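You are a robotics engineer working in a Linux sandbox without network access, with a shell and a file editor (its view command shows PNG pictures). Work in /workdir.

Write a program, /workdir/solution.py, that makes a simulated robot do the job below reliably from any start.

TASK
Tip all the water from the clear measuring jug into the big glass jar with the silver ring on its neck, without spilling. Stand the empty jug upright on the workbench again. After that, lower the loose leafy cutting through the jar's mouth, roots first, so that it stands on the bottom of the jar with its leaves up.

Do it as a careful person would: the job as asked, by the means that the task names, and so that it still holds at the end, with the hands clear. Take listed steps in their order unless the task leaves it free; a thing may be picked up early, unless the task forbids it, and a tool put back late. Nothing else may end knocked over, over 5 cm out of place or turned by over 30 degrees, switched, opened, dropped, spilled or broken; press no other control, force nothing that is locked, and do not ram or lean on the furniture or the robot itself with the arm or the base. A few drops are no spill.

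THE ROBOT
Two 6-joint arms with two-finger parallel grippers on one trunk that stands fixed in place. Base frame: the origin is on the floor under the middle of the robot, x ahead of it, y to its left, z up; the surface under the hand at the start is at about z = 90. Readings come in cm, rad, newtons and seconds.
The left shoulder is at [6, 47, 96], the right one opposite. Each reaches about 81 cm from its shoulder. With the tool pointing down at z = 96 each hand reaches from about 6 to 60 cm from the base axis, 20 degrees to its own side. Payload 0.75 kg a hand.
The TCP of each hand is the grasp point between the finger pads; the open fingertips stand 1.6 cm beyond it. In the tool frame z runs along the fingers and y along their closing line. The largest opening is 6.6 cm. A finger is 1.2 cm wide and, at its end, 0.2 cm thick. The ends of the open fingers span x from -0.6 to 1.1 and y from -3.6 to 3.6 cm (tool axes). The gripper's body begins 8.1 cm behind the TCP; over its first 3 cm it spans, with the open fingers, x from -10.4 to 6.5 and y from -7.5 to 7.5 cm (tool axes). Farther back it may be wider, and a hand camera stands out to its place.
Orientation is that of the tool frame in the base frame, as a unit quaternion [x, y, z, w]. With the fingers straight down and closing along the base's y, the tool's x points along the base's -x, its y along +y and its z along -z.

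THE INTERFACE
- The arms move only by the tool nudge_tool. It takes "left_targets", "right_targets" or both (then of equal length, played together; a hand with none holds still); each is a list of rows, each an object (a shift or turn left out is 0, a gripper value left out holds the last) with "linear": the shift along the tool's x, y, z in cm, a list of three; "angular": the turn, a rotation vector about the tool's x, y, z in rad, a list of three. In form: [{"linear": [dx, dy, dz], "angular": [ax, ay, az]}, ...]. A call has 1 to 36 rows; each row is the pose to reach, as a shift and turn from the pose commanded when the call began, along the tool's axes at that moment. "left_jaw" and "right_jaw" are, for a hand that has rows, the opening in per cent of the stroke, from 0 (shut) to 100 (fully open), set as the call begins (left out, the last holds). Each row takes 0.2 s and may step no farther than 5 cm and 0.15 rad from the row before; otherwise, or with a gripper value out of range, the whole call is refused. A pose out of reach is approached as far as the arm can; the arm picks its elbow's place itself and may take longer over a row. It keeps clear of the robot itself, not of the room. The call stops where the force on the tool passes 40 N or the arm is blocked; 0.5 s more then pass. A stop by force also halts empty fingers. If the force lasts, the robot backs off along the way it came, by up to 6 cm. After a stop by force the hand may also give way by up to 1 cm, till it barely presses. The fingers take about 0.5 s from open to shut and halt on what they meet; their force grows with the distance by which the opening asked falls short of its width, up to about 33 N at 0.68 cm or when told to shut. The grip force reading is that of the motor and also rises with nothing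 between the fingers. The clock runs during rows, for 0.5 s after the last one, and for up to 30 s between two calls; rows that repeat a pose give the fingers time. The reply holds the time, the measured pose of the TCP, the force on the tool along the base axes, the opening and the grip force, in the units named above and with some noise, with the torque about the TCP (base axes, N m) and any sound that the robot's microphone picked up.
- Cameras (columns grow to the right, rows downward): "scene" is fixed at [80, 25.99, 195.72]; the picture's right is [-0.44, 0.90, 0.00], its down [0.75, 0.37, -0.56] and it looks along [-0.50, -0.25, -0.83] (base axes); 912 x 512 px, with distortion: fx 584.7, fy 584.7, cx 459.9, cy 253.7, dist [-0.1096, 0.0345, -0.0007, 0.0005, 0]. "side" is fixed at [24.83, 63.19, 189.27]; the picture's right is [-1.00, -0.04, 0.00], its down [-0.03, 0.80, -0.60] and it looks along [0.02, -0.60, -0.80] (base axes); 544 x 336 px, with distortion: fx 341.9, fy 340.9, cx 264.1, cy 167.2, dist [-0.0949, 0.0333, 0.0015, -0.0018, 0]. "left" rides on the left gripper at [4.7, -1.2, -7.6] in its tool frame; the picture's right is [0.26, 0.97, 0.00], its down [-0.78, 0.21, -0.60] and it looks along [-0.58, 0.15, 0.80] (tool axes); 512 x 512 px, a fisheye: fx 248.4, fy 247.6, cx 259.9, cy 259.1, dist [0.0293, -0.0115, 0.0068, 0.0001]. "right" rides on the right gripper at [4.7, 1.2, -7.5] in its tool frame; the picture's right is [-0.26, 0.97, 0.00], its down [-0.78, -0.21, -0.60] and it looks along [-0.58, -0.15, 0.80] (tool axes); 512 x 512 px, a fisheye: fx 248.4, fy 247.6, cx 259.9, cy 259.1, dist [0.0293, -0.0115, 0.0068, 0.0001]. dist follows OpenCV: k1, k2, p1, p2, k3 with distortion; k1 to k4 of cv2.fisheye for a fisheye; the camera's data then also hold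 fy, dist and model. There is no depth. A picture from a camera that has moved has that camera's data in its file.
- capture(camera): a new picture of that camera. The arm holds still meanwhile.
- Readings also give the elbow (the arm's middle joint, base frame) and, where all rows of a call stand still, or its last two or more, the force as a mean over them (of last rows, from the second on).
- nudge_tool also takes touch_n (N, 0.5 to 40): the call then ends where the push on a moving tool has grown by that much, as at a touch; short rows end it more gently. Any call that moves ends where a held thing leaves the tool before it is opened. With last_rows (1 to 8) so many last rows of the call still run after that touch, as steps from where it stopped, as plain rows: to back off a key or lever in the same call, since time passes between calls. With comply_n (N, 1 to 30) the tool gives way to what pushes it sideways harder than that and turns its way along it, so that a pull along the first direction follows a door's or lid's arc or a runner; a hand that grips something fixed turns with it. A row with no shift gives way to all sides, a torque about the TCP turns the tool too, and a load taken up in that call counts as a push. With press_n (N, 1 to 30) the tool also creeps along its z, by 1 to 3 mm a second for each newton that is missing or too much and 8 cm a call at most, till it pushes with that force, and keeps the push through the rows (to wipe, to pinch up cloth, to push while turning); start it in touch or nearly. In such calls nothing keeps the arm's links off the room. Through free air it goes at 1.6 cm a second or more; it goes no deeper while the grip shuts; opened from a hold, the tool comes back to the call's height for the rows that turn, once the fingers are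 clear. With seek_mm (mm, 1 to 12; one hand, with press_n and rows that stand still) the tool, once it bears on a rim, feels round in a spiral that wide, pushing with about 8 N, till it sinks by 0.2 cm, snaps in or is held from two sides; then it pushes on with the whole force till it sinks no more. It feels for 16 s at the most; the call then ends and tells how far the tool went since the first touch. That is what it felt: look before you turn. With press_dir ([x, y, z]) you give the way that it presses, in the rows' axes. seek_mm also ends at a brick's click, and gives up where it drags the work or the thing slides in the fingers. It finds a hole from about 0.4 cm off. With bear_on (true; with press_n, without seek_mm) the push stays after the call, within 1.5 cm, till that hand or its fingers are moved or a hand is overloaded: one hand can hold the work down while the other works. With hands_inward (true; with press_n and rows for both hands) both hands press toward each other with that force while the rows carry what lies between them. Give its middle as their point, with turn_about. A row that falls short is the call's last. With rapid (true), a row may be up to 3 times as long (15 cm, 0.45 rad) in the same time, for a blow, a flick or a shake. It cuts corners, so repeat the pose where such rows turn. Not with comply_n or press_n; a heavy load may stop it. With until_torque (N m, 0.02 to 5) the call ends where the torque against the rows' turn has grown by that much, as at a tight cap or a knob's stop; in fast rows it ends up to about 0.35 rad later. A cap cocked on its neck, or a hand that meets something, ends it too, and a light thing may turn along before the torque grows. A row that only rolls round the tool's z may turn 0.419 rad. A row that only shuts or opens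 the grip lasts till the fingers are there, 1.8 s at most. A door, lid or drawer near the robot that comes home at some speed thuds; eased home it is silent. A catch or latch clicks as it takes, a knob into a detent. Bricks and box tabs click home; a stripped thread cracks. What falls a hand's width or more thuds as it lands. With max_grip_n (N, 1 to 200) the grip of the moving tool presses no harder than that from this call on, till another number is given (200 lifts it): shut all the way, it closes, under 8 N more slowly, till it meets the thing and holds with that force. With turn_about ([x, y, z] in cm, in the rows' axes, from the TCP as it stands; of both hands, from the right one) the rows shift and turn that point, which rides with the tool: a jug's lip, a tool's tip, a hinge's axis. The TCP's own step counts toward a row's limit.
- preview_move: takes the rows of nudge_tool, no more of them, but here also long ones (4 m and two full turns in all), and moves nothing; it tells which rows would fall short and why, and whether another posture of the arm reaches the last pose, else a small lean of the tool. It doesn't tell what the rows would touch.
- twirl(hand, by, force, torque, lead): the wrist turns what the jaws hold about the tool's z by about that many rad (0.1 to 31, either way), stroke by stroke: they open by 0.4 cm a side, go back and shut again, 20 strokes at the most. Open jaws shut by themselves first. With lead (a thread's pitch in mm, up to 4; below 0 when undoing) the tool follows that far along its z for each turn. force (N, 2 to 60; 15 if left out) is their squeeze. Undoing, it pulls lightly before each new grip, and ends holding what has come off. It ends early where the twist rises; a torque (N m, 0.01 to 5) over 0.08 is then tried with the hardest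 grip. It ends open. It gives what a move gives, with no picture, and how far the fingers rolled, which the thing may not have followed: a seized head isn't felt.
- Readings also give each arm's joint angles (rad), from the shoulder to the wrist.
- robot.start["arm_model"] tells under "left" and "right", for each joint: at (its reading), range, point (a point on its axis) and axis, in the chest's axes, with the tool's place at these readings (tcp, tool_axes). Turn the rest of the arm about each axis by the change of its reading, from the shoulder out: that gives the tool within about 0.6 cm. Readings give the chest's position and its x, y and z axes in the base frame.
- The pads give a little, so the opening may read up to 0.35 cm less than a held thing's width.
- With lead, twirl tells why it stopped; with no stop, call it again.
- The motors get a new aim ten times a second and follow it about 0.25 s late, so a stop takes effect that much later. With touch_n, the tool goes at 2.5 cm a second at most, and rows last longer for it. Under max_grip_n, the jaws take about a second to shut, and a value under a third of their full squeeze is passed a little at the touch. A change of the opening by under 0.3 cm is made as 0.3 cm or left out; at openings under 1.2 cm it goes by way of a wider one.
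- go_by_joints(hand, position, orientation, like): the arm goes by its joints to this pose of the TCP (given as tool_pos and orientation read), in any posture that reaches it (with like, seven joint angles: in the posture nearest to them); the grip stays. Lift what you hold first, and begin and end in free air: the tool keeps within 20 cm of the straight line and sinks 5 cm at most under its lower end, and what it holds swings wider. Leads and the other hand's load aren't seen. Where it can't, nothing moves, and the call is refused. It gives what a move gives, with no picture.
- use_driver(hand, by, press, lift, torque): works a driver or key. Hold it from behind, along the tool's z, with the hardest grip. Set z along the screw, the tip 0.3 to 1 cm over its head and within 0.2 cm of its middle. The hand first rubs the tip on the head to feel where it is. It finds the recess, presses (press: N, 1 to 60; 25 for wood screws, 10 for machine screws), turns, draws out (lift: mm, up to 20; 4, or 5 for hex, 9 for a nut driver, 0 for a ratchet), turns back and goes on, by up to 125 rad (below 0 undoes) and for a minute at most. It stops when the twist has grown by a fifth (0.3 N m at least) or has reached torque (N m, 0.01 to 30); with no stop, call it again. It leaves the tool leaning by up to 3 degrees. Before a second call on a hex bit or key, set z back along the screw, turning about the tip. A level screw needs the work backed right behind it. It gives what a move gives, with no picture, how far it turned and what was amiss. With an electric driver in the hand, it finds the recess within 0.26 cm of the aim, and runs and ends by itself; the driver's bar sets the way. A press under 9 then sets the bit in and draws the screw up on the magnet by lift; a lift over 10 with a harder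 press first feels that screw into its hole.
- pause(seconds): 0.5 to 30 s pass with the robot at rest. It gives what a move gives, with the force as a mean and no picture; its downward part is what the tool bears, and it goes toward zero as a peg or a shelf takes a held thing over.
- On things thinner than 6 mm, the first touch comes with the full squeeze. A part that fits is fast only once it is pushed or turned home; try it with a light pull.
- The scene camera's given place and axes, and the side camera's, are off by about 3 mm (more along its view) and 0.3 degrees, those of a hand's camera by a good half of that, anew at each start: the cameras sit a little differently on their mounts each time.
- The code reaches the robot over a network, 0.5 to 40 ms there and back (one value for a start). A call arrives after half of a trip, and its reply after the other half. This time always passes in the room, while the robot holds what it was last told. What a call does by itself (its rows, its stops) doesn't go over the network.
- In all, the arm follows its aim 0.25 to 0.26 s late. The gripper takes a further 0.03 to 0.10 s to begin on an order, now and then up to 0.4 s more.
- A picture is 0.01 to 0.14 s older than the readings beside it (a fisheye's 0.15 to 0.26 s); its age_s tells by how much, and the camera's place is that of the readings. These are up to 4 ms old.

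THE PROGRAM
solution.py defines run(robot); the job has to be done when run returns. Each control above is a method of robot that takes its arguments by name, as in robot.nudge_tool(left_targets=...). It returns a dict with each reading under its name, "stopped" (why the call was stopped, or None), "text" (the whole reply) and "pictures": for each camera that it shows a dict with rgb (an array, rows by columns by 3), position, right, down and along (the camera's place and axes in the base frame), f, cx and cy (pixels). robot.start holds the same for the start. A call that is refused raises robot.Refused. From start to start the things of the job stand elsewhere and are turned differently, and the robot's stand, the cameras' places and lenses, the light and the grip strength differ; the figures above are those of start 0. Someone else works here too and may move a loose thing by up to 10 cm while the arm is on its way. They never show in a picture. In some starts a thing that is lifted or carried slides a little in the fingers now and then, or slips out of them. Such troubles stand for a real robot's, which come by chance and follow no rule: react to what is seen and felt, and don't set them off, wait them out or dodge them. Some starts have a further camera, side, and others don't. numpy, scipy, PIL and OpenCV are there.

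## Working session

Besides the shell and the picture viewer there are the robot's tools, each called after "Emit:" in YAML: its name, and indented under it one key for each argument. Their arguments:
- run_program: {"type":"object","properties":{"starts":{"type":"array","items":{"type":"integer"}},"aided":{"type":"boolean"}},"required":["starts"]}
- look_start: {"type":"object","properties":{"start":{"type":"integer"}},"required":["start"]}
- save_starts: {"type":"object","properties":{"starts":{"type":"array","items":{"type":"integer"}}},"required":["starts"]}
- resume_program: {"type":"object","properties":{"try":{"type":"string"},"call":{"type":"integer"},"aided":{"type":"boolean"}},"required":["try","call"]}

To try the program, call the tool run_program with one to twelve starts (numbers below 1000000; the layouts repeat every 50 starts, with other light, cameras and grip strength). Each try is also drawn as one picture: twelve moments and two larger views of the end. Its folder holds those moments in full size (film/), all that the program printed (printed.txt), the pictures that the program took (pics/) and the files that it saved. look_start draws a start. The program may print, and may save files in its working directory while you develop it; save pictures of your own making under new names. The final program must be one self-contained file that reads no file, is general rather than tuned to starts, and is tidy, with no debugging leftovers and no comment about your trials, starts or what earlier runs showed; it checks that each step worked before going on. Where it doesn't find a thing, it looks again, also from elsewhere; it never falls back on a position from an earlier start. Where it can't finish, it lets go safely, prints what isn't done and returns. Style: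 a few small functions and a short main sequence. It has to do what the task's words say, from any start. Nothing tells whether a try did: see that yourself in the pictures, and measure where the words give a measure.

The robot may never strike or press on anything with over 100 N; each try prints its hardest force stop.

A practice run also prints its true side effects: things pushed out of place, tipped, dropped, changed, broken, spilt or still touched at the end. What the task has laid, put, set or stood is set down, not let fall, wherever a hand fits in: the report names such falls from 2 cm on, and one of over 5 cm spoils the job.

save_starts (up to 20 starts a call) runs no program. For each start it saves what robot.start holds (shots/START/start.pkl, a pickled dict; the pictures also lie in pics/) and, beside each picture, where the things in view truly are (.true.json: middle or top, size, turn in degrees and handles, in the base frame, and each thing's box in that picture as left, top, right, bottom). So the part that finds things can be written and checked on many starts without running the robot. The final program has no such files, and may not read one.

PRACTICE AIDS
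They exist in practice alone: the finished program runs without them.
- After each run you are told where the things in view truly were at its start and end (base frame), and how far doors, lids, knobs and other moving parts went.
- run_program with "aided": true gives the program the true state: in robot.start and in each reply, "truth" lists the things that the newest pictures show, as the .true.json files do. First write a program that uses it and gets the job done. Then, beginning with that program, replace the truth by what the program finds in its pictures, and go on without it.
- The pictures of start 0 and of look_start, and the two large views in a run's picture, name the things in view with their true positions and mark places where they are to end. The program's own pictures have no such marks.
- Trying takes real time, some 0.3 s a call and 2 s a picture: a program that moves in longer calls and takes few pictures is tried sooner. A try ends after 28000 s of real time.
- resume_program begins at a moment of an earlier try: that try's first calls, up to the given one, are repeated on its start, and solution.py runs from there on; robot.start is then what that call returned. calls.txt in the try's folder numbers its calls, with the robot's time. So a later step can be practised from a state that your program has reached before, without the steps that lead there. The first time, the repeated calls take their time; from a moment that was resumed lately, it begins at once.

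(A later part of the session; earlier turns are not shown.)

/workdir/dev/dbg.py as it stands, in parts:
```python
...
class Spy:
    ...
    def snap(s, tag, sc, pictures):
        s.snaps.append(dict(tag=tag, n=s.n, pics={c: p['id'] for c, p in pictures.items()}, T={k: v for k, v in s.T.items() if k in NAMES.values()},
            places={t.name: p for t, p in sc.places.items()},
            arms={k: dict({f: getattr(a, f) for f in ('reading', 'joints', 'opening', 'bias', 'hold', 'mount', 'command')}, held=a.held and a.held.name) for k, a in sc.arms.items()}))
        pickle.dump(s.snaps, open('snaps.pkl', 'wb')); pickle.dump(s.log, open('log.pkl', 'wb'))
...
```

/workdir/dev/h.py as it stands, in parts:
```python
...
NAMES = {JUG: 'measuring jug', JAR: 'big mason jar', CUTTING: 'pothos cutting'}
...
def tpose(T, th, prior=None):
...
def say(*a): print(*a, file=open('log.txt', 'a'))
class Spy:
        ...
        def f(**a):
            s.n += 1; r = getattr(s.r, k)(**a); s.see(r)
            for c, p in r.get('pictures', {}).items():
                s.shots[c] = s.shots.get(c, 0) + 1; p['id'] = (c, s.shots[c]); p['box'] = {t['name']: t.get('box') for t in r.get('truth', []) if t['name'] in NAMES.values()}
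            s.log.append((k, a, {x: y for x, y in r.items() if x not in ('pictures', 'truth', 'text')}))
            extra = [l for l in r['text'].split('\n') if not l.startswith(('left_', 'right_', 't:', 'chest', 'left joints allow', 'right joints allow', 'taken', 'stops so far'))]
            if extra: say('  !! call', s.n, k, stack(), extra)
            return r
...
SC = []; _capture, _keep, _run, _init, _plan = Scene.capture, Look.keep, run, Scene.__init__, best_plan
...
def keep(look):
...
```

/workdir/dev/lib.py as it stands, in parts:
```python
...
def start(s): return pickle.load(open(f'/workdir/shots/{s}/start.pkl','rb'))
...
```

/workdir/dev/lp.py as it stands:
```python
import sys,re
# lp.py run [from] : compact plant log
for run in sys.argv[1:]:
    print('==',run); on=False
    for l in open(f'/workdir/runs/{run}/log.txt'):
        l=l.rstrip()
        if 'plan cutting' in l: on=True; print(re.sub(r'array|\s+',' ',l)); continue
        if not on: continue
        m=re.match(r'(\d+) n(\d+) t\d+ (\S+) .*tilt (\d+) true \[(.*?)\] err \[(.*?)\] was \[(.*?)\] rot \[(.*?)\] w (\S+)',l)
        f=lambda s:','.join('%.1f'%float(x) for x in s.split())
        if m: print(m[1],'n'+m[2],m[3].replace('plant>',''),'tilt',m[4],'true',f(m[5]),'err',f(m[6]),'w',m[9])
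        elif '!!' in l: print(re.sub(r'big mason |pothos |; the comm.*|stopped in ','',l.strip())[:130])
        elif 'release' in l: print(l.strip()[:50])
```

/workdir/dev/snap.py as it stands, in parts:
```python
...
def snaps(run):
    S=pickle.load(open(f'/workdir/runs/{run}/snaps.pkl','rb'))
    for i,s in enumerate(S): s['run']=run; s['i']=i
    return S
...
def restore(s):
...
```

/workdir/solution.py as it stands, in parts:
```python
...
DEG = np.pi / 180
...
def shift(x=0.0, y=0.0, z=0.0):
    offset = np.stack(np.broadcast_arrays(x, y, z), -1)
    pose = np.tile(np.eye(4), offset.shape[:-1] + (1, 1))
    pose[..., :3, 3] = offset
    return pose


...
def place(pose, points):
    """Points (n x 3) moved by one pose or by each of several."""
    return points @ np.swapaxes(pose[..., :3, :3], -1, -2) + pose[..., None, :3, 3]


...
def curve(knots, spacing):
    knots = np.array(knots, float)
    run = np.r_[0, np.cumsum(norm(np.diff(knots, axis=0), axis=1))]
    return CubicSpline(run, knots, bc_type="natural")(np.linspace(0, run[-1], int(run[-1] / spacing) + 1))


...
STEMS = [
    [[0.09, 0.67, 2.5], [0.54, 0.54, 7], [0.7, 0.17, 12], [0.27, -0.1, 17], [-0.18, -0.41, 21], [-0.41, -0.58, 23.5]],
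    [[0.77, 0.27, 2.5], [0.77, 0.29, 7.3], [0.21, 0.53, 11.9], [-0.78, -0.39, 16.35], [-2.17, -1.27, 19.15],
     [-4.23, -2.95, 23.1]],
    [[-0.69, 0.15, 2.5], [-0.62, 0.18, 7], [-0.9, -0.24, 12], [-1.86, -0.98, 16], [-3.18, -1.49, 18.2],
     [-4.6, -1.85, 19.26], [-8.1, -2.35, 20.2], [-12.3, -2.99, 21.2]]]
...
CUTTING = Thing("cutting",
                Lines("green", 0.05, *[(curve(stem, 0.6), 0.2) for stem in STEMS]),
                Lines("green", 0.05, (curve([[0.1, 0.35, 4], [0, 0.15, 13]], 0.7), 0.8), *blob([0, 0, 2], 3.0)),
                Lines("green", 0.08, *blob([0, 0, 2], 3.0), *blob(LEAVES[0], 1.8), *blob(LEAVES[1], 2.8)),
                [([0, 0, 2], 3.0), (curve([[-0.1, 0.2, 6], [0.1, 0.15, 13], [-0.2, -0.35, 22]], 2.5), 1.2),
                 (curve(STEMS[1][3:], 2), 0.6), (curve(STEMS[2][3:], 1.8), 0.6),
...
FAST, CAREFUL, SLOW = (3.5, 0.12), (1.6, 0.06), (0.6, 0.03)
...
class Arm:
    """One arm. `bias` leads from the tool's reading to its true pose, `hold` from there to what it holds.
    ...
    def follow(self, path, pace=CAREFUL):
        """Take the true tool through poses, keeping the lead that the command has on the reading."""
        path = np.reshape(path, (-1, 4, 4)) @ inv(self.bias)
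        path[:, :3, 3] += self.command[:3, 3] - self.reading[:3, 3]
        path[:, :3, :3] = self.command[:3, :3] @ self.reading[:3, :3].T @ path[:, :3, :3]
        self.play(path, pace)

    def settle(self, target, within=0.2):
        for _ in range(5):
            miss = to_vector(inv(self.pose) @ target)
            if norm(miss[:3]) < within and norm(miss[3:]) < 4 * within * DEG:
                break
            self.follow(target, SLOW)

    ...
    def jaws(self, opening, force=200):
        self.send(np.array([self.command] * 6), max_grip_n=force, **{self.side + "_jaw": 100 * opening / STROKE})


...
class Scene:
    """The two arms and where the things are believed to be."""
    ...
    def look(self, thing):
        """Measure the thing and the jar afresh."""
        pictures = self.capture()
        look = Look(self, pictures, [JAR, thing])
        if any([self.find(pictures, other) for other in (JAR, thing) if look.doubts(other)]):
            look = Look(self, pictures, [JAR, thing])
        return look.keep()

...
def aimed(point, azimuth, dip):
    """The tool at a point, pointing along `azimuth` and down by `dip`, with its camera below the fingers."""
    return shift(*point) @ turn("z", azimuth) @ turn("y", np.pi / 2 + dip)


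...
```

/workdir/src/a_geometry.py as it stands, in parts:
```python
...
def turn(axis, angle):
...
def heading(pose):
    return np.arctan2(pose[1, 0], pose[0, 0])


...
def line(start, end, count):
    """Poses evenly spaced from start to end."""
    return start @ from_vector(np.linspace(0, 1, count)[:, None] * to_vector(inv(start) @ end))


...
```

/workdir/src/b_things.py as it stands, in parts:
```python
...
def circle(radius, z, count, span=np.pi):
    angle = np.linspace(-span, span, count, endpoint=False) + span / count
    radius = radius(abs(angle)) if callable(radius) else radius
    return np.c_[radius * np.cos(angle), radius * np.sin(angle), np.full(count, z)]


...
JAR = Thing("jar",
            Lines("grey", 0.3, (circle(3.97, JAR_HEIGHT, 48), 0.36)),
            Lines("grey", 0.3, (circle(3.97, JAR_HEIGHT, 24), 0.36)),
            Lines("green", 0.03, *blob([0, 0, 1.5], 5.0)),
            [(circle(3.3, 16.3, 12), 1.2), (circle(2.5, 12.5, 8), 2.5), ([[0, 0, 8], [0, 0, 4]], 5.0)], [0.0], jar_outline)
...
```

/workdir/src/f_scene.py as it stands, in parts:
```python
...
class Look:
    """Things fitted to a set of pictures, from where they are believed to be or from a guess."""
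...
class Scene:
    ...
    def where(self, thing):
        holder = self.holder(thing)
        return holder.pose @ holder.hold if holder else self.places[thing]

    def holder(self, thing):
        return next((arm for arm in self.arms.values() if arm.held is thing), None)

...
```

```bash
cd /workdir; python dev/lp.py 019_start{10,19,20,18,14,7} | cut -c1-130; python dev/g3.py 019; cat runs/019*/printed.txt
```

```text
== 019_start10
 plan cutting 0.08 ('right',  ([-0.2, -0.4, 21. ]), 2, -177)
6 n43 fetch tilt 3 true -2.6,-33.3,5.3 err 0.3,0.3,-0.1 w 0.25
6 n43 fetch tilt 3 true -2.7,-33.3,5.3 err 0.3,0.2,-0.1 w 0.25
 plan cutting 0.3 ('right',  ([-0.47, -0.53, 21.16]), 1, -174)
7 n49 fetch tilt 5 true -2.2,-32.8,5.7 err 0.1,-0.0,0.2 w 0.25
8 n54 fetch tilt 3 true -1.3,-15.1,9.2 err 0.0,0.3,-0.1 w 0.25
9 n59 fetch tilt 2 true -1.0,-0.7,19.5 err -0.2,0.1,-0.2 w 0.25
10 n63 plant tilt 2 true -0.9,-0.6,19.6 err -0.1,0.1,-0.3 w 0.25
11 n70 plant tilt 1 true 0.1,0.2,19.0 err -0.1,0.0,-0.2 w 0.25
12 n77 plant tilt 1 true 0.0,0.2,18.1 err -0.1,-0.1,-0.2 w 0.25
13 n83 plant tilt 1 true 0.2,0.0,17.3 err -0.1,0.1,-0.2 w 0.25
14 n88 plant tilt 2 true -0.2,-0.2,22.0 err -0.1,0.1,-0.1 w 0.25
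15 n95 plant tilt 0 true 0.3,0.0,19.1 err -0.1,-0.0,-0.1 w 0.25
16 n102 plant tilt 1 true -0.0,0.3,18.1 err -0.0,-0.1,-0.3 w 0.25
17 n108 plant tilt 1 true 0.2,-0.0,17.3 err -0.1,0.0,-0.2 w 0.25
18 n113 plant tilt 2 true -0.2,-0.4,22.0 err -0.1,0.1,-0.1 w 0.25
19 n120 plant tilt 1 true -0.2,0.1,18.5 err -0.0,-0.1,-0.3 w 0.25
20 n127 plant tilt 0 true -0.3,-0.1,18.3 err -0.2,0.1,-0.2 w 0.25
21 n133 plant tilt 0 true -0.2,-0.6,17.4 err -0.1,0.2,-0.2 w 0.25
22 n138 plant tilt 2 true -0.7,-0.6,21.9 err -0.1,-0.0,-0.1 w 0.25
23 n145 plant tilt 0 true 0.8,0.4,18.1 err -0.2,0.1,-0.2 w 0.25
24 n152 plant tilt 1 true 0.6,-0.1,17.9 err -0.1,0.1,-0.2 w 0.25
25 n158 plant tilt 1 true 0.4,-0.0,17.4 err -0.1,0.1,-0.2 w 0.25
26 n163 plant tilt 2 true 0.1,-0.4,22.1 err -0.1,0.1,-0.1 w 0.25
27 n170 plant tilt 1 true -0.0,0.3,18.9 err -0.3,0.1,-0.1 w 0.25
28 n177 plant tilt 1 true -0.1,0.2,17.6 err -0.1,0.1,-0.3 w 0.25
29 n183 plant tilt 0 true -0.1,0.1,16.6 err -0.1,0.1,-0.3 w 0.25
release cutting est z 0.28 true 1.2999999999999972
!! moved 196 cutting [44.2, 8.4, 105.5] -172.0 -> [44.0, 8.2, 104.3] -170.0 tilt 0
== 019_start19
 plan cutting 0.11 ('left',  ([-0.2, -0.4, 21. ]), 2, 128)
6 n43 fetch tilt 4 true -10.4,-17.1,3.4 err 0.5,1.0,1.2 w 0.0
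 plan cutting 0.34 ('left',  ([-0.68, -0.17, 20.86]), 2, 103)
7 n49 fetch tilt 4 true -10.2,-17.1,4.0 err 0.2,0.6,1.8 w 0.0
8 n54 fetch tilt 1 true -4.1,-7.7,17.5 err 0.2,0.2,-0.3 w 0.0
8 n54 fetch tilt 1 true -4.2,-7.7,17.5 err 0.2,0.2,-0.2 w 0.0
 plan cutting 0.31 ('left',  ([-0.31, -0.35, 23.05]), 3, 94)
9 n60 fetch tilt 0 true -3.9,-7.6,17.9 err -0.0,0.1,-0.1 w 0.0
10 n65 fetch tilt 0 true -2.1,-3.8,20.2 err 0.1,0.1,-0.1 w 0.0
11 n70 fetch tilt 1 true -0.3,-0.8,20.2 err 0.2,0.4,-0.2 w 0.0
12 n74 plant tilt 1 true -0.3,-0.8,20.2 err 0.2,0.4,-0.2 w 0.0
13 n81 plant tilt 1 true -0.1,-0.6,19.4 err 0.2,0.5,-0.1 w 0.0
14 n88 plant tilt 1 true -0.4,-0.6,18.0 err 0.4,0.2,-0.1 w 0.0
15 n94 plant tilt 1 true -0.4,-0.5,17.3 err 0.2,0.6,-0.1 w 0.0
16 n99 plant tilt 3 true 0.0,0.5,21.5 err 0.1,0.6,-0.1 w 0.0
17 n106 plant tilt 1 true -0.3,-1.3,18.5 err 0.3,0.4,-0.2 w 0.0
18 n113 plant tilt 1 true -0.2,-0.8,18.3 err 0.3,0.5,-0.1 w 0.0
19 n119 plant tilt 2 true -0.1,0.2,17.2 err 0.2,0.1,-0.1 w 0.0
20 n124 plant tilt 4 true -0.0,1.8,22.2 err -0.0,0.2,-0.1 w 0.0
21 n131 plant tilt 2 true -0.8,-0.9,18.5 err 0.5,0.4,-0.2 w 0.0
22 n138 plant tilt 1 true -0.5,-1.0,18.3 err 0.2,0.4,-0.1 w 0.0
23 n144 plant tilt 1 true -0.7,-0.5,17.3 err 0.2,0.4,-0.1 w 0.0
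24 n149 plant tilt 3 true -0.4,1.3,22.0 err -0.1,0.4,-0.1 w 0.0
25 n156 plant tilt 1 true 0.4,-0.5,18.7 err 0.2,0.2,-0.1 w 0.0
26 n163 plant tilt 1 true 0.0,-0.6,18.3 err 0.2,0.5,-0.1 w 0.0
27 n169 plant tilt 1 true 0.0,-0.3,17.3 err 0.3,0.2,-0.1 w 0.0
28 n174 plant tilt 3 true 0.2,1.8,22.0 err 0.1,0.2,-0.1 w 0.0
29 n181 plant tilt 1 true -0.6,-0.3,18.6 err 0.3,0.4,-0.1 w 0.0
30 n188 plant tilt 1 true -0.6,-0.5,18.0 err 0.2,0.6,0.0 w 0.0
31 n194 plant tilt 1 true -0.7,-0.2,17.3 err 0.1,0.5,-0.0 w 0.0
32 n199 plant tilt 2 true -0.7,1.0,21.8 err -0.1,0.3,-0.1 w 0.0
33 n206 plant tilt 1 true -0.1,-1.2,18.3 err 0.1,0.3,-0.2 w 0.0
34 n213 plant tilt 1 true -0.2,-0.9,18.3 err 0.2,0.5,-0.1 w 0.0
35 n219 plant tilt 1 true -0.1,-0.7,17.4 err 0.2,0.5,-0.1 w 0.0
36 n224 plant tilt 3 true -0.3,0.9,21.7 err 0.0,0.2,-0.1 w 0.0
37 n231 plant tilt 1 true -0.1,-0.2,18.7 err 0.2,0.3,-0.1 w 0.0
38 n238 plant tilt 2 true 0.4,0.4,18.2 err -0.1,0.2,-0.1 w 0.0
39 n244 plant tilt 1 true -0.3,0.3,16.3 err 0.3,0.1,-0.1 w 0.0
release cutting est z 1.15 true 1.7000000000000028
!! moved 258 cutting [49.0, 0.4, 105.8] 123.0 -> [50.2, 0.8, 105.6] 124.0 tilt 2
!! moved 259 cutting [50.2, 0.8, 105.6] 124.0 -> [50.5, 1.7, 104.8] 135.0 tilt 2
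!! moved 260 cutting [50.5, 1.7, 104.8] 135.0 -> [50.9, 1.2, 105.3] 142.0 tilt 5
!! moved 261 cutting [50.9, 1.2, 105.3] 142.0 -> [50.3, 1.8, 104.3] 144.0 tilt 0
== 019_start20
 plan cutting 0.17 ('right',  ([-0.2, -0.4, 21. ]), 2, -92)
6 n45 fetch tilt 3 true 7.4,-27.7,4.1 err -0.6,-0.0,-1.0 w 0.0
 plan cutting 0.44 ('right',  ([-0.38, -0.72, 22.66]), 3, -100)
7 n51 fetch tilt 3 true 7.1,-27.3,4.1 err -0.0,0.8,0.4 w 0.0
8 n56 fetch tilt 2 true 1.8,-13.7,13.6 err -0.2,-0.0,-0.0 w 0.0
9 n61 fetch tilt 2 true -0.2,-0.6,19.2 err -0.1,0.0,-0.0 w 0.0
10 n65 plant tilt 2 true -0.2,-0.6,19.2 err -0.1,0.0,-0.0 w 0.0
11 n72 plant tilt 1 true 0.5,-0.1,19.3 err -0.3,-0.0,-0.1 w 0.0
12 n79 plant tilt 0 true -0.1,0.1,18.2 err -0.2,0.0,-0.1 w 0.0
13 n85 plant tilt 2 true 0.1,0.0,17.2 err -0.1,-0.1,-0.0 w 0.0
14 n90 plant tilt 2 true -1.4,-2.1,22.0 err -0.3,-0.1,-0.0 w 0.0
15 n97 plant tilt 0 true 0.1,0.0,18.8 err -0.1,-0.1,-0.1 w 0.0
16 n104 plant tilt 1 true -0.2,0.2,18.1 err 0.1,-0.1,-0.1 w 0.0
17 n110 plant tilt 1 true 0.2,-0.0,17.3 err -0.1,-0.0,-0.1 w 0.0
18 n115 plant tilt 2 true 0.1,-0.7,21.6 err -0.2,0.1,-0.1 w 0.0
19 n122 plant tilt 1 true -0.2,-0.3,18.7 err -0.0,0.1,-0.1 w 0.0
20 n129 plant tilt 1 true 0.1,-0.1,18.5 err -0.3,-0.1,-0.1 w 0.0
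21 n135 plant tilt 1 true -0.2,-0.1,16.6 err -0.2,-0.1,-0.1 w 0.0
release cutting est z 0.19 true 0.5999999999999943
!! moved 148 cutting [35.6, 10.5, 104.6] -95.0 -> [35.4, 10.4, 104.3] -96.0 tilt 0
== 019_start18
 plan cutting 0.39 ('right',  ([-0.2, -0.4, 21. ]), 12, -120)
6 n42 fetch tilt 3 true 2.6,-28.1,2.8 err -0.4,0.2,0.1 w 0.03
 plan cutting 0.55 ('right',  ([-0.34, -0.47, 22.79]), 12, -121)
7 n48 fetch tilt 3 true 2.7,-28.2,3.1 err -0.4,-0.2,0.1 w 0.03
8 n53 fetch tilt 1 true 0.3,-12.6,14.9 err -0.1,-0.0,-0.3 w 0.03
9 n58 fetch tilt 0 true -0.1,0.1,20.0 err -0.3,0.1,-0.1 w 0.03
10 n62 plant tilt 0 true -0.1,0.1,20.1 err -0.3,0.1,-0.2 w 0.03
11 n69 plant tilt 0 true 0.5,0.3,18.5 err -0.1,-0.1,-0.1 w 0.03
12 n76 plant tilt 0 true 0.1,-0.1,18.2 err -0.1,0.0,-0.1 w 0.03
13 n82 plant tilt 1 true 0.1,-0.0,16.4 err -0.1,-0.1,-0.1 w 0.03
release cutting est z 0.12 true 0.4000000000000057
== 019_start14
 plan cutting 0.1 ('right',  ([-0.2, -0.4, 21. ]), 12, -65)
6 n42 fetch tilt 7 true 4.3,-28.1,5.5 err -0.1,0.2,-0.2 w 0.0
 plan cutting 0.34 ('right',  ([-0.34, 0.02, 21.07]), 14, -26)
7 n49 fetch tilt 7 true 4.4,-28.3,5.9 err -0.0,0.1,-0.3 w 0.0
8 n54 fetch tilt 2 true 0.8,-12.9,15.5 err -0.1,-0.1,-0.4 w 0.0
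9 n59 fetch tilt 2 true -0.6,-0.7,19.5 err -0.1,-0.1,-0.1 w 0.0
10 n63 plant tilt 2 true -0.6,-0.6,19.6 err -0.1,-0.2,-0.2 w 0.0
11 n70 plant tilt 1 true 0.0,0.2,19.4 err 0.1,-0.2,-0.1 w 0.0
12 n77 plant tilt 0 true 0.1,0.1,18.3 err -0.1,-0.2,-0.2 w 0.0
13 n83 plant tilt 0 true 0.0,-0.0,16.5 err -0.1,-0.0,-0.1 w 0.0
release cutting est z 0.17 true 0.4000000000000057
!! moved 97 cutting [28.8, 6.6, 104.5] -36.0 -> [28.5, 6.7, 104.3] -36.0 tilt 0
== 019_start7
 plan cutting 0.08 ('right',  ([-0.2, -0.4, 21. ]), 2, 137)
6 n42 fetch tilt 4 true -8.9,-34.7,3.3 err 0.1,-0.4,-0.2 w 0.0
6 n42 fetch tilt 4 true -8.9,-34.7,3.3 err 0.1,-0.3,0.0 w 0.0
 plan cutting 0.3 ('right',  ([-0.42, -0.76, 23.11]), 4, 167)
7 n48 fetch tilt 4 true -8.8,-34.6,3.6 err -0.0,-0.4,-0.1 w 0.0
8 n53 fetch tilt 1 true -4.3,-15.4,6.3 err -0.0,-0.0,-0.3 w 0.0
9 n58 fetch tilt 0 true -0.1,0.3,20.1 err 0.1,0.2,-0.1 w 0.0
10 n62 plant tilt 0 true -0.1,0.2,20.0 err 0.1,0.2,-0.1 w 0.0
11 n69 plant tilt 0 true -0.1,-0.3,19.2 err 0.1,0.3,-0.0 w 0.0
12 n76 plant tilt 1 true 0.2,-0.2,18.2 err -0.1,0.2,0.0 w 0.0
13 n82 plant tilt 1 true 0.0,-0.1,16.3 err -0.2,0.1,-0.0 w 0.0
release cutting est z -0.10 true 0.400000000000005
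019_start10 [r F11.2] z-0.3 h21.2 w0.25 z-0.6 h21.5 w0.25
019_start14 [r F12.1] z-0.5 h21.1 w0.00
019_start18 [r F0.1] z0.0 h22.8 w0.03 z-0.2 h23.2 w0.03
019_start19 [l F25.9] z-0.5 h20.9 w0.00 z-0.5 h20.1 w0.00 z0.1 h23.0 w0.00 z-0.1 h22.7 w0.00 z-0.3 h21.8 w0.00 z-0.3 h22.5 w0.00 z-0.7 h21.8 w0.00 z-1.3 h21.0 w0.00 z-1.4 h21.6 w0.00 z-2.0 h21.0 w0.00 z-2.6 h20.9 w0.00 z-3.2 h21.3 w0.00
019_start20 [r F0.1] z-0.1 h22.7 w0.00 z-0.5 h22.1 w0.00 z-0.6 h22.6 w0.00 z-0.9 h22.0 w0.00 z-0.8 h22.6 w0.00
019_start7 [r F0.2] z-0.2 h23.1 w0.00
```

```bash
cd /workdir; head -8 runs/019_start18/log.txt | cut -c1-200; sed -n 30,42p runs/019_start18/calls.txt | cut -c1-160
cat > dev/x2.py <<'E'

def resume(robot, run, i):
    s = pickle.load(open(f'/workdir/runs/{run}/snaps.pkl', 'rb'))[i]; BY = {t.name: t for t in NAMES}
    robot.start.setdefault('pictures', {}); spy = Spy(robot); spy.T.update(s['T'])
    sc = Scene.__new__(Scene); sc.robot = spy; sc.arms = {}; sc.places = {BY[k]: v for k, v in s['places'].items()}; sc.tried = []; sc.eye = np.array([80, 26, 195.7]); SC.append(sc)
    for k, d in s['arms'].items():
        a = Arm.__new__(Arm); a.__dict__.update(d); a.side = k; a.robot = spy; a.held = BY.get(d['held']); a.slipped = False; a.haste = 1.0; a.gape = 2.1; a.trail = []; a.first_hold = a.hold; sc.arms[k] = a
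    return sc
def run(robot):
    sc = resume(robot, '019_start18', 5); arm = sc.arms['right']; sc.look(CUTTING)
    g = inv(sc.places[CUTTING]) @ arm.pose; az = np.arctan2(g[1, 2], g[0, 2]); S = curve(STEMS[0], .05)
    def read(): r = sc.robot.log[-1][2]; return f"{r['right_grip_width']:.2f}/{r['right_gripper_force']:.0f}"
    for h, d in [(21, d) for d in (-1.2, -.8, -.4, 0, .4, .8, 1.2, 1.8)] + [(h, 0) for h in (20, 20.5, 21.5, 22)]:
        p = S[np.argmin(abs(S[:, 2] - h))]; target = sc.places[CUTTING] @ aimed(p, az, 12 * DEG) @ shift(z=d)
        arm.follow(target, SLOW); arm.settle(target, .15); sc.look(CUTTING); out = []
        pts = place(inv(arm.pose) @ sc.places[CUTTING], S); q = pts[np.argmin(abs(pts[:, 0]))]
        for opening, force in (0, 200), (0, 6), (0.1, 200):
            arm.jaws(opening, force); arm.jaws(opening, force); out.append(read()); arm.jaws(2.1)
        say('GRIP', h, d, 'stem in tool', q, *out)
E
(cat src/*.py; echo "CHEAT=0; MODE=''"; cat dev/h.py dev/x2.py) > solution.py; python - <<'E'
import pickle; print([s['n'] for s in pickle.load(open('/workdir/runs/019_start18/snaps.pkl','rb'))])
E
```

```text
0 n8 t12 pour>survey jar/s:1.00*1.0 jar/l:1.00*1.0 jar/r:0.68*1.0 ev 5.3 | err [-0.58 -0.49  0.01 -0.71] jar [-0.58 -0.49] b [-0.2  0.2  0.1 -0.8  1.3 -0.3] [-0.5  0.1 -0.  -0.8 -2.1  1.2]
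0 n8 t12 pour>survey jar/s:1.00*1.0 jar/l:1.00*1.0 jar/r:0.69*1.0 jug/s:0.92*1.0 jug/l:0.76*1.0 jug/r:0.24*0.9 ev 3.0 | err [-0.29  0.3   0.   -0.1 ] jar [-0.43 -0.64] b [-0.3  0.2  0.3 -1.4  1.  -0.1
0 n8 t12 pour>survey jar/s:1.00*1.0 jar/l:1.00*1.0 jar/r:0.68*1.0 cut/s:0.88*0.9 cut/l:0.88*1.0 cut/r:0.95*1.0 ev 4.0 | err [ 0.51 -0.13 -0.   -0.67] jar [-0.18 -0.46] b [-0.4  0.2  0.4 -1.3  1.3 -0.8
1 n12 t43 plant>survey jar/s:1.00*1.0 jar/l:1.00*1.0 jar/r:0.71*1.0 ev 5.3 | err [-0.42 -0.37  0.01 -4.86] jar [-0.42 -0.37] b [-0.5  0.2  0.4 -1.1  1.5 -0.4] [-0.5  0.2 -0.1 -0.8 -2.   1.6]
1 n12 t43 plant>survey jar/s:1.00*1.0 jar/l:1.00*1.0 jar/r:0.70*1.0 cut/s:0.87*0.9 cut/l:0.89*1.0 cut/r:0.95*1.0 ev 4.0 | err [ 0.37 -0.15 -0.03 -0.68] jar [-0.15 -0.38] b [-0.5  0.2  0.4 -1.5  1.4 -0
  plan cutting 0.39 ('right', array([-0.2, -0.4, 21. ]), 12, -120)
2 n18 t68 plant>fetch>grip jar/s:1.00*1.0 jar/l:1.00*1.0 jar/r:0.20*0.8 cut/s:0.89*0.9 cut/l:0.88*1.0 cut/r:1.00*0.6 ev 3.3 | err [ 0.44 -0.37 -0.05 -1.05] jar [-0.29 -0.21] b [-0.4  0.2  0.5 -1.4  1.
3 n23 t72 plant>fetch>grip jar/s:1.00*1.0 jar/l:1.00*1.0 jar/r:0.29*0.8 cut/s:0.85*0.9 cut/l:0.88*1.0 cut/r:1.00*0.6 ev 3.2 | err [ 0.29 -0.36 -0.03 -0.52] jar [-0.22 -0.13] b [-0.3  0.3  0.6 -1.4  1.
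30 78.5 s nudge_tool
31 80.4 s nudge_tool
32 81.4 s pause
33 81.4 s capture
34 81.5 s capture
35 81.5 s capture
36 83.5 s nudge_tool
37 86.1 s nudge_tool
38 87.8 s nudge_tool
39 88.8 s pause
40 88.8 s capture
41 88.9 s capture
42 88.9 s capture
[8, 12, 18, 23, 29, 35, 42, 48, 53, 58, 62, 69, 76, 82, 103]
```

Emit:
resume_program:
  try: "019_start18"
  call: 35
  aided: true

```text
start 18: the program ran to its end; ended at 367 s after 193 calls; force stops 0; side effects: none; picture: runs/020_start18/film.png
truly, at the start (base frame, cm): measuring jug middle [42.4, 29.6, 97.2], turned 80.0 degrees; big mason jar middle [31.1, 5.2, 98.7], turned 48.0 degrees; workbench top top [58.5, -18.0, 90.0], turned -90.0 degrees; pothos cutting middle [35.0, -17.5, 103.9], turned -119.0 degrees; mason jar top [31.1, 5.2, 90.4], turned 48.0 degrees; bottle opener middle [35.5, 60.4, 90.6], turned -146.0 degrees; key ring middle [38.7, 62.5, 90.3], turned to -0.5 degrees (shut -5.0, open 150.0); pliers middle [51.4, -44.1, 90.8], turned -90.0 degrees; case clip middle [47.8, 62.1, 91.3], turned to -0.0 degrees (shut 0.0, open 90.0); 4 mm heat-shrink tube middle [50.8, 57.6, 90.7], turned -90.0 degrees; 4 mm heat-shrink tube middle [51.1, 63.0, 90.7], turned -90.0 degrees; 4 mm heat-shrink tube middle [50.9, 64.3, 90.7], turned -90.0 degrees; 4 mm heat-shrink tube middle [50.7, 65.2, 90.7], turned -90.0 degrees; kitchen scale tare button middle [53.9, 31.5, 91.9], slid to -0.0 (shut 0.0, open 0.2); 4 mm heat-shrink tube middle [51.2, 64.8, 90.7], turned -90.0 degrees; 4 mm heat-shrink tube middle [50.7, 65.6, 90.7], turned -90.0 degrees
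truly, at the end (base frame, cm): measuring jug middle [42.4, 29.6, 97.2], turned 80.0 degrees; big mason jar middle [31.1, 5.2, 98.7], turned 48.0 degrees; workbench top top [58.5, -18.0, 90.0], turned -90.0 degrees; pothos cutting middle [33.5, -14.4, 103.9], turned -135.0 degrees; mason jar top [31.1, 5.2, 90.4], turned 48.0 degrees; jar ring middle [31.1, 5.2, 106.6], turned 48.0 degrees; second drone motor middle [51.7, -26.2, 91.9], turned to -0.0 degrees (shut 0.0, open 360.0); second drone motor middle [51.7, -8.7, 91.9], turned to -0.0 degrees (shut 0.0, open 360.0); unfinished drone middle [60.8, -14.7, 93.3], turned 0.0 degrees; hex driver middle [63.5, -31.4, 90.8], turned -91.0 degrees; pliers middle [51.4, -44.1, 90.8], turned -90.0 degrees; hex driver middle [63.4, -33.6, 90.8], turned -89.0 degrees; clockwise orange propeller middle [56.2, -0.6, 90.4], turned -90.0 degrees; bottle opener middle [35.5, 60.4, 90.6], turned -146.0 degrees; second drone motor middle [70.0, -26.2, 91.9], turned to -0.0 degrees (shut 0.0, open 360.0); red battery lead middle [59.8, 12.6, 100.0]
truly, parts that move: key ring turns from -5 (shut) to 150 (open) degrees: -0.5 at the start, -0.5 to -0.5 on the way, -0.5 at the end; case clip turns from 0 (shut) to 90 (open) degrees: -0 at the start, -0 to -0 on the way, -0 at the end; kitchen scale tare button slides from 0 (shut) to 2 (open) mm: -0 at the start, -0 to -0 on the way, -0 at the end; second drone motor turns from 0 (shut) to 360 (open) degrees: -0 at the start, -0 to -0 on the way, -0 at the end; second drone motor turns from 0 (shut) to 360 (open) degrees: -0 at the start, -0 to -0 on the way, -0 at the end; second drone motor turns from 0 (shut) to 360 (open) degrees: -0 at the start, -0 to -0 on the way, -0 at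 the end; second drone motor turns from 0 (shut) to 360 (open) degrees: -0 at the start, -0 to -0 on the way, -0 at the end; second drone motor turns from 0 (shut) to 360 (open) degrees: -0 at the start, -0 to -0 on the way, -0 at the end
```

```bash
cd /workdir; grep -E "GRIP|moved" runs/020_start18/log.txt | cut -c1-150
cat > dev/m3.py <<'E'
exec(open('/workdir/dev/snap.py').read())
# landing offsets (true / est) in cutting axes at the end of each peck
import re
rows=[]
for run in sorted(f.split('/')[-2] for a in sys.argv[1:] for f in _g.glob(f'/workdir/runs/{a}*/snaps.pkl')):
    S=snaps(run)
    for s,t in zip(S,S[1:]):
        for k,a in t['arms'].items():
            if a['held']=='cutting' and s['arms'][k]['held']=='cutting' and s['tag']=='plant':
                est=s['arms'][k]['reading']@a['bias']@a['hold']; tr=tpose(s['T'],CUTTING,est); R=turn('z',-heading(est))[:3,:3]
                e=R@(est-t['places']['jar'])[:3,3]; u=R@(tr-tpose(s['T'],JAR))[:3,3]; up=R@est[:3,2]
                if 15.5<u[2]<17.6: rows.append((u[2]<17,*u,*e)); print(run,s['i'],'IN   ' if u[2]<17 else 'stall','true',u,'est',e,'up',(up[:2]/DEG).round(1),'yaw %.0f'%(heading(est)/DEG))
E
python dev/m3.py 019
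```

```text
  !! moved 14 pothos cutting [35.0, -17.5, 104.0] -120.0 -> [34.7, -17.4, 103.9] -121.0 tilt 0
  !! moved 15 pothos cutting [34.7, -17.4, 103.9] -121.0 -> [35.0, -17.4, 104.0] -121.0 tilt 1
  !! moved 17 pothos cutting [35.0, -17.4, 104.0] -121.0 -> [34.7, -17.3, 103.9] -120.0 tilt 0
  !! moved 18 pothos cutting [34.7, -17.3, 103.9] -120.0 -> [35.1, -17.3, 104.0] -120.0 tilt 1
  !! moved 20 pothos cutting [35.1, -17.3, 104.0] -120.0 -> [34.8, -17.3, 103.9] -120.0 tilt 0
GRIP 21 -1.2 stem in tool [0.02 0.08 1.34] 0.12/33 0.20/6 0.12/32
  !! moved 30 pothos cutting [35.0, -17.3, 104.0] -121.0 -> [34.6, -17.2, 103.9] -121.0 tilt 0
  !! moved 31 pothos cutting [34.6, -17.2, 103.9] -121.0 -> [35.0, -17.2, 104.0] -121.0 tilt 2
  !! moved 33 pothos cutting [35.0, -17.2, 104.0] -121.0 -> [34.6, -17.2, 103.9] -121.0 tilt 0
  !! moved 34 pothos cutting [34.6, -17.2, 103.9] -121.0 -> [35.1, -17.2, 104.0] -121.0 tilt 2
  !! moved 36 pothos cutting [35.1, -17.2, 104.0] -121.0 -> [34.7, -17.1, 103.9] -121.0 tilt 0
GRIP 21 -0.8 stem in tool [0.02 0.31 0.82] 0.12/33 0.17/15 0.12/34
  !! moved 52 pothos cutting [34.6, -17.2, 104.0] -123.0 -> [34.4, -17.0, 103.9] -123.0 tilt 0
GRIP 21 -0.4 stem in tool [0.   0.09 0.44] 0.00/30 0.03/2 0.00/28
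  !! moved 59 pothos cutting [34.4, -17.0, 103.9] -123.0 -> [34.7, -17.1, 104.0] -124.0 tilt 1
  !! moved 61 pothos cutting [34.8, -17.1, 104.0] -125.0 -> [34.5, -17.0, 103.9] -125.0 tilt 0
  !! moved 62 pothos cutting [34.5, -17.0, 103.9] -125.0 -> [34.8, -17.0, 104.0] -125.0 tilt 1
  !! moved 64 pothos cutting [34.8, -17.0, 104.0] -125.0 -> [34.4, -16.8, 103.9] -124.0 tilt 0
  !! moved 65 pothos cutting [34.4, -16.8, 103.9] -124.0 -> [34.7, -16.8, 104.0] -124.0 tilt 1
  !! moved 67 pothos cutting [34.7, -16.8, 104.0] -125.0 -> [34.4, -16.7, 103.9] -125.0 tilt 0
GRIP 21 0 stem in tool [ 0.01  0.44 -0.11] 0.00/30 0.03/0 0.00/31
  !! moved 76 pothos cutting [34.4, -16.7, 104.0] -126.0 -> [34.1, -16.6, 103.9] -126.0 tilt 0
  !! moved 77 pothos cutting [34.1, -16.6, 103.9] -126.0 -> [34.4, -16.6, 104.0] -126.0 tilt 1
  !! moved 79 pothos cutting [34.3, -16.6, 104.0] -126.0 -> [33.9, -16.4, 103.9] -124.0 tilt 0
  !! moved 80 pothos cutting [33.9, -16.4, 103.9] -124.0 -> [34.3, -16.5, 104.0] -125.0 tilt 1
  !! moved 82 pothos cutting [34.3, -16.5, 104.0] -125.0 -> [33.9, -16.4, 103.9] -125.0 tilt 0
GRIP 21 0.4 stem in tool [0.01 0.14 0.  ] 0.00/29 0.03/0 0.00/29
  !! moved 89 pothos cutting [33.9, -16.4, 103.9] -125.0 -> [34.4, -16.5, 104.0] -126.0 tilt 2
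  !! moved 91 pothos cutting [34.4, -16.5, 104.0] -126.0 -> [34.0, -16.4, 103.9] -126.0 tilt 0
  !! moved 92 pothos cutting [34.0, -16.4, 103.9] -126.0 -> [34.4, -16.4, 104.0] -127.0 tilt 1
  !! moved 94 pothos cutting [34.4, -16.4, 104.0] -127.0 -> [34.1, -16.3, 103.9] -127.0 tilt 0
  !! moved 95 pothos cutting [34.1, -16.3, 103.9] -127.0 -> [34.5, -16.4, 104.0] -128.0 tilt 1
  !! moved 97 pothos cutting [34.5, -16.4, 104.0] -128.0 -> [34.1, -16.3, 103.9] -128.0 tilt 0
GRIP 21 0.8 stem in tool [-0.02  0.65 -0.98] 0.00/26 0.00/9 0.00/26
  !! moved 108 pothos cutting [34.0, -16.3, 104.0] -129.0 -> [33.7, -16.0, 103.9] -127.0 tilt 0
  !! moved 109 pothos cutting [33.7, -16.0, 103.9] -127.0 -> [34.0, -16.1, 104.0] -127.0 tilt 1
  !! moved 111 pothos cutting [34.0, -16.1, 104.0] -127.0 -> [33.7, -15.9, 103.9] -127.0 tilt 0
  !! moved 114 pothos cutting [33.9, -16.0, 104.0] -127.0 -> [33.6, -15.9, 103.9] -127.0 tilt 0
GRIP 21 1.2 stem in tool [ 0.    0.07 -0.67] 0.00/26 0.00/0 0.00/27
  !! moved 121 pothos cutting [33.8, -15.8, 103.9] -130.0 -> [34.7, -15.9, 104.0] -139.0 tilt 2
  !! moved 123 pothos cutting [34.7, -15.9, 104.0] -139.0 -> [34.3, -15.8, 103.9] -138.0 tilt 0
  !! moved 124 pothos cutting [34.3, -15.8, 103.9] -138.0 -> [34.7, -15.8, 104.0] -138.0 tilt 1
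  !! moved 126 pothos cutting [34.7, -15.8, 104.0] -138.0 -> [34.2, -15.4, 103.9] -137.0 tilt 0
  !! moved 129 pothos cutting [34.4, -15.5, 103.9] -132.0 -> [34.0, -15.4, 103.9] -132.0 tilt 0
GRIP 21 1.8 stem in tool [-0.    0.56 -1.52] 0.17/34 0.23/11 0.00/25
  !! moved 138 pothos cutting [34.2, -15.5, 104.0] -132.0 -> [33.9, -15.3, 103.9] -132.0 tilt 0
  !! moved 139 pothos cutting [33.9, -15.3, 103.9] -132.0 -> [34.2, -15.4, 104.0] -132.0 tilt 2
  !! moved 141 pothos cutting [34.2, -15.4, 104.0] -132.0 -> [33.9, -15.3, 103.9] -133.0 tilt 0
  !! moved 142 pothos cutting [33.9, -15.3, 103.9] -133.0 -> [34.2, -15.4, 104.0] -133.0 tilt 2
  !! moved 144 pothos cutting [34.2, -15.4, 104.0] -133.0 -> [33.9, -15.2, 103.9] -133.0 tilt 0
GRIP 20 0 stem in tool [-0.    0.33  0.68] 0.14/33 0.23/8 0.14/33
  !! moved 158 pothos cutting [33.9, -15.2, 103.9] -134.0 -> [34.2, -15.3, 104.0] -135.0 tilt 1
  !! moved 160 pothos cutting [34.1, -15.3, 104.0] -135.0 -> [33.8, -15.1, 103.9] -135.0 tilt 0
  !! moved 161 pothos cutting [33.8, -15.1, 103.9] -135.0 -> [34.2, -15.2, 104.0] -135.0 tilt 1
  !! moved 163 pothos cutting [34.1, -15.2, 104.0] -135.0 -> [33.9, -15.0, 103.9] -134.0 tilt 0
GRIP 20.5 0 stem in tool [-0.01  0.25  0.01] 0.00/26 0.00/11 0.00/30
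  !! moved 172 pothos cutting [33.9, -15.0, 104.1] -135.0 -> [33.6, -14.8, 103.9] -134.0 tilt 0
  !! moved 173 pothos cutting [33.6, -14.8, 103.9] -134.0 -> [34.0, -14.9, 104.0] -135.0 tilt 1
  !! moved 175 pothos cutting [34.0, -14.9, 104.1] -135.0 -> [33.6, -14.7, 103.9] -134.0 tilt 0
  !! moved 176 pothos cutting [33.6, -14.7, 103.9] -134.0 -> [34.0, -14.9, 104.0] -134.0 tilt 1
  !! moved 178 pothos cutting [34.0, -14.9, 104.0] -134.0 -> [33.8, -14.7, 103.9] -134.0 tilt 0
GRIP 21.5 0 stem in tool [0.   0.26 0.06] 0.00/31 0.00/13 0.00/32
  !! moved 187 pothos cutting [33.7, -14.7, 104.1] -135.0 -> [33.4, -14.4, 103.9] -135.0 tilt 0
  !! moved 188 pothos cutting [33.4, -14.4, 103.9] -135.0 -> [33.8, -14.6, 104.1] -135.0 tilt 2
  !! moved 190 pothos cutting [33.8, -14.6, 104.1] -135.0 -> [33.5, -14.4, 103.9] -135.0 tilt 0
  !! moved 191 pothos cutting [33.5, -14.4, 103.9] -135.0 -> [33.8, -14.5, 104.0] -135.0 tilt 1
  !! moved 193 pothos cutting [33.8, -14.5, 104.0] -135.0 -> [33.5, -14.4, 103.9] -135.0 tilt 0
GRIP 22 0 stem in tool [0.02 0.17 0.27] 0.00/32 0.20/7 0.12/33
019_start10 13 stall true [-0.24 -0.   17.32] est [-0.16 -0.1  17.1 ] up [1.  1.1] yaw -173
019_start10 17 stall true [-0.16  0.06 17.34] est [-0.06  0.   17.15] up [0.5 1.2] yaw -172
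019_start10 21 stall true [ 0.27  0.54 17.4 ] est [ 0.31  0.32 17.2 ] up [0.4 0.6] yaw -173
019_start10 25 stall true [-0.41  0.08 17.45] est [-0.33  0.02 17.22] up [0.2 1. ] yaw -173
019_start10 28 stall true [ 0.08 -0.23 17.56] est [ 0.15 -0.39 17.25] up [-0.2 -0.5] yaw -172
019_start19 15 stall true [-0.41  0.43 17.32] est [ 0.12  0.18 17.26] up [0.3 0.1] yaw 99
019_start19 19 stall true [ 0.21  0.1  17.24] est [ 0.3  -0.13 17.14] up [1.7 1.2] yaw 103
019_start19 23 stall true [-0.3   0.75 17.34] est [ 0.02  0.43 17.28] up [ 0.8 -0.4] yaw 105
019_start19 27 stall true [-0.27  0.11 17.33] est [-0.21 -0.2  17.2 ] up [ 1.9 -0.3] yaw 112
019_start19 31 stall true [ 0.14  0.68 17.33] est [ 0.55  0.36 17.31] up [ 0.4 -0.1] yaw 116
019_start19 35 stall true [-0.5   0.48 17.42] est [-0.17  0.03 17.33] up [0.9 0.5] yaw 121
019_start20 13 stall true [-0.03  0.13 17.25] est [ 0.06  0.   17.23] up [ 1.4 -0.1] yaw -96
019_start20 17 stall true [ 0.02  0.22 17.31] est [ 0.05  0.1  17.23] up [ 0.2 -0.6] yaw -96
```

```bash
cd /workdir; python - <<'E'
import pickle; print([s['n'] for s in pickle.load(open('/workdir/runs/019_start10/snaps.pkl','rb'))][:8])
s=open('dev/x2.py').read(); s=s[:s.index('def run')]+'''def run(robot):
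    sc = resume(robot, '019_start10', 5); arm = sc.arms['right']; sc.look(CUTTING)
    g = inv(sc.places[CUTTING]) @ arm.pose; az = np.arctan2(g[1, 2], g[0, 2]); S = curve(STEMS[0], .05)
    def read(): r = sc.robot.log[-1][2]; return f"{r['right_grip_width']:.2f}/{r['right_gripper_force']:.0f}"
    for h, d in [(21, d) for d in np.arange(-1.5, 1.8, .15)]:
        p = S[np.argmin(abs(S[:, 2] - h))]; target = sc.places[CUTTING] @ aimed(p, az, 2 * DEG) @ shift(z=d)
        arm.follow(target, SLOW); arm.settle(target, .1); sc.look(CUTTING); out = []
        pts = place(inv(arm.pose) @ sc.places[CUTTING], S); q = pts[np.argmin(abs(pts[:, 0]))]
        arm.jaws(0); out.append(read()); arm.jaws(2.1); sc.look(CUTTING)
        pts = place(inv(arm.pose) @ sc.places[CUTTING], S); r = pts[np.argmin(abs(pts[:, 0]))]
        say('GRIP', h, round(d, 2), 'stem in tool', q[1:], r[1:], *out)
'''
open('dev/x2.py','w').write(s)
E
(cat src/*.py; echo "CHEAT=0; MODE=''"; cat dev/h.py dev/x2.py) > solution.py
```

```text
[8, 12, 19, 25, 30, 36, 43, 49]
```

Emit:
resume_program:
  try: "019_start10"
  call: 36
  aided: true

```text
start 10: the program ran to its end; ended at 389 s after 293 calls; force stops 0; side effects: big cutting is still touched; big cutting does not stay where it was left; picture: runs/021_start10/film.png
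truly, at the start (base frame, cm): measuring jug middle [47.8, 29.0, 97.2], turned -128.0 degrees; big mason jar middle [39.8, 5.3, 98.7], turned 172.0 degrees; workbench top top [68.5, -18.0, 90.0], turned -90.0 degrees; pothos cutting middle [39.6, -33.4, 103.9], turned 103.0 degrees; mason jar top [39.8, 5.3, 90.4], turned 172.0 degrees; bottle opener middle [45.5, 60.4, 90.6], turned -146.0 degrees; case clip middle [57.8, 62.1, 91.3], turned to -0.0 degrees (shut 0.0, open 90.0); pliers middle [61.4, -44.1, 90.8], turned -90.0 degrees; jar ring middle [39.8, 5.3, 106.6], turned 172.0 degrees; kitchen scale tare button middle [63.9, 31.5, 91.9], slid to -0.0 (shut 0.0, open 0.2); second drone motor middle [61.7, -26.2, 91.9], turned to -0.0 degrees (shut 0.0, open 360.0)
truly, at the end (base frame, cm): measuring jug middle [47.8, 29.0, 97.2], turned -128.0 degrees; big mason jar middle [39.8, 5.3, 98.7], turned 172.0 degrees; workbench top top [68.5, -18.0, 90.0], turned -90.0 degrees; pothos cutting middle [42.0, -24.4, 105.1], turned 167.0 degrees; mason jar top [39.8, 5.3, 90.4], turned 172.0 degrees; second drone motor middle [61.7, -26.2, 91.9], turned to -0.0 degrees (shut 0.0, open 360.0); jar ring middle [39.8, 5.3, 106.6], turned 172.0 degrees; second drone motor middle [61.7, -8.7, 91.9], turned to -0.0 degrees (shut 0.0, open 360.0); pliers middle [61.4, -44.1, 90.8], turned -90.0 degrees; hex driver middle [73.4, -33.6, 90.8], turned -89.0 degrees; hex driver middle [73.5, -31.4, 90.8], turned -91.0 degrees; unfinished drone middle [70.8, -14.7, 93.3], turned 0.0 degrees; clockwise orange propeller middle [66.2, -0.6, 90.4], turned -90.0 degrees
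truly, parts that move: case clip turns from 0 (shut) to 90 (open) degrees: -0 at the start, -0 to -0 on the way, -0 at the end; kitchen scale tare button slides from 0 (shut) to 2 (open) mm: -0 at the start, -0 to -0 on the way, -0 at the end; second drone motor turns from 0 (shut) to 360 (open) degrees: -0 at the start, -0 to -0 on the way, -0 at the end; second drone motor turns from 0 (shut) to 360 (open) degrees: -0 at the start, -0 to -0 on the way, -0 at the end; second drone motor turns from 0 (shut) to 360 (open) degrees: -0 at the start, -0 to -0 on the way, -0 at the end; second drone motor turns from 0 (shut) to 360 (open) degrees: -0 at the start, -0 to -0 on the way, -0 at the end
```

```bash
cd /workdir; grep -E "GRIP" runs/021_start10/log.txt | cut -c1-150
```

```text
GRIP 21 -1.5 stem in tool [0.03 1.38] [-0.3   1.29] 0.00/24
GRIP 21 -1.35 stem in tool [0.1 1.3] [-0.22  1.14] 0.00/24
GRIP 21 -1.2 stem in tool [0.04 1.17] [-0.22  1.03] 0.00/23
GRIP 21 -1.05 stem in tool [-0.06  1.03] [-0.03  1.  ] 0.00/23
GRIP 21 -0.9 stem in tool [-0.01  0.84] [-0.43  0.96] 0.00/23
GRIP 21 -0.75 stem in tool [0.06 0.81] [-0.36  0.77] 0.00/23
GRIP 21 -0.6 stem in tool [-0.07  0.67] [-0.22  0.59] 0.00/21
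GRIP 21 -0.45 stem in tool [0.03 0.47] [-0.25  0.34] 0.00/21
GRIP 21 -0.3 stem in tool [0.08 0.23] [-0.26  0.21] 0.00/21
GRIP 21 -0.15 stem in tool [0.1  0.04] [-0.39  0.2 ] 0.00/21
GRIP 21 -0.0 stem in tool [-0.02 -0.05] [-0.25  0.  ] 0.00/21
GRIP 21 0.15 stem in tool [ 0.1  -0.23] [ 0.31 -0.06] 0.18/27
GRIP 21 0.3 stem in tool [ 0.06 -0.29] [ 0.34 -0.31] 0.21/27
GRIP 21 0.45 stem in tool [-0.03 -0.47] [ 0.69 -0.38] 0.23/27
GRIP 21 0.6 stem in tool [-0.06 -0.75] [ 0.71 -0.73] 0.23/27
GRIP 21 0.75 stem in tool [-0.1  -0.84] [ 1.21 -0.86] 0.25/27
GRIP 21 0.9 stem in tool [-0.29 -0.83] [ 0.83 -0.73] 0.23/27
GRIP 21 1.05 stem in tool [-0.15 -1.26] [ 0.76 -1.02] 0.25/27
GRIP 21 1.2 stem in tool [ 0.68 -1.27] [ 1.17 -1.92] 0.23/27
GRIP 21 1.35 stem in tool [-0.16 -1.32] [ 1.21 -1.24] 0.00/20
GRIP 21 1.5 stem in tool [ 1.13 -1.57] [ 1.12 -1.62] 0.00/21
GRIP 21 1.65 stem in tool [ 1.12 -1.8 ] [ 1.14 -2.1 ] 0.00/21
```

```bash
cd /workdir; cat > dev/m4.py <<'E'
exec(open('/workdir/dev/snap.py').read())
from multiprocessing import Pool
def one(run):
    out=[]
    for s in snaps(run):
        if not any(a['held']=='cutting' for a in s['arms'].values()) or NAMES[CUTTING] not in s['T']: continue
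        T=s['T']; z=T[NAMES[CUTTING]]['foot_top_z'][0]-90
        if not 14<z<17.7 or T[NAMES[JAR]]['tilt']>2 or T[NAMES[CUTTING]]['tilt']>4: continue
        sc,P=restore(s); arm=sc.holder(CUTTING); Look(sc,P,[JAR,CUTTING]).keep(); est=sc.where(CUTTING)
        tr=tpose(T,CUTTING,est); R=turn('z',-heading(est))[:3,:3]; e=R@(est-sc.places[JAR])[:3,3]; u=R@(tr-tpose(T,JAR))[:3,3]
        if norm(u[:2])<2: out.append((run,s['i'],z,*u,*e,heading(est)/DEG,T[NAMES[JAR]]['yaw'],*(R@est[:3,2])[:2]/DEG))
    return out
runs=sorted(f.split('/')[-2] for a in sys.argv[1:] for f in _g.glob(f'/workdir/runs/{a}*/snaps.pkl'))
with Pool(2) as p: R=sum(p.map(one,runs,1),[])
pickle.dump(R,open('/workdir/dev/m4.pkl','wb')); print(len(R))
E
python dev/m4.py 013 014 015 016 017 018 019
cat > dev/m5.py <<'E'
import pickle,numpy as np,cv2
R=pickle.load(open('/workdir/dev/m4.pkl','rb')); im=np.full((600,1200,3),255,np.uint8); K=250
for k,o in enumerate((3,6)):
    c=np.array([300+600*k,300]); P=lambda x,y:tuple(int(v) for v in c+K*np.array([x,-y]))
    for g in np.arange(-1,1.01,.2): cv2.line(im,P(g,-1),P(g,1),(200,200,200) if abs(g)>.01 else (0,0,0)); cv2.line(im,P(-1,g),P(1,g),(200,200,200) if abs(g)>.01 else (0,0,0))
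    for r in R:
        z=r[2]
        if z<16.9: cv2.circle(im,P(*r[o:o+2]),5,(0,160,0) if z>15.5 else (200,160,0),-1)
        elif z<=17.4: cv2.drawMarker(im,P(*r[o:o+2]),(0,0,255),cv2.MARKER_TILTED_CROSS,10,2)
cv2.imwrite('/workdir/pics/a.png',im)
print(sorted(round(r[2],1) for r in R))
E
python dev/m5.py
```

```text
multiprocessing.pool.RemoteTraceback: 
"""
Traceback (most recent call last):
  File "/workdir/dev/m4.py", line 9, in one
    sc,P=restore(s); arm=sc.holder(CUTTING); Look(sc,P,[JAR,CUTTING]).keep(); est=sc.where(CUTTING)
         ~~~~~~~^^^
  File "<string>", line 22, in restore
  File "<string>", line 12, in pic
IndexError: list index out of range
"""

The above exception was the direct cause of the following exception:

Traceback (most recent call last):
  File "/workdir/dev/m4.py", line 14, in <module>
    with Pool(2) as p: R=sum(p.map(one,runs,1),[])
                             ~~~~~^^^^^^^^^^^^
IndexError: list index out of range
Traceback (most recent call last):
  File "/workdir/dev/m5.py", line 2, in <module>
    R=pickle.load(open('/workdir/dev/m4.pkl','rb')); im=np.full((600,1200,3),255,np.uint8); K=250
                  ~~~~^^^^^^^^^^^^^^^^^^^^^^^^^^^^
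FileNotFoundError: [Errno 2] No such file or directory: '/workdir/dev/m4.pkl'
```

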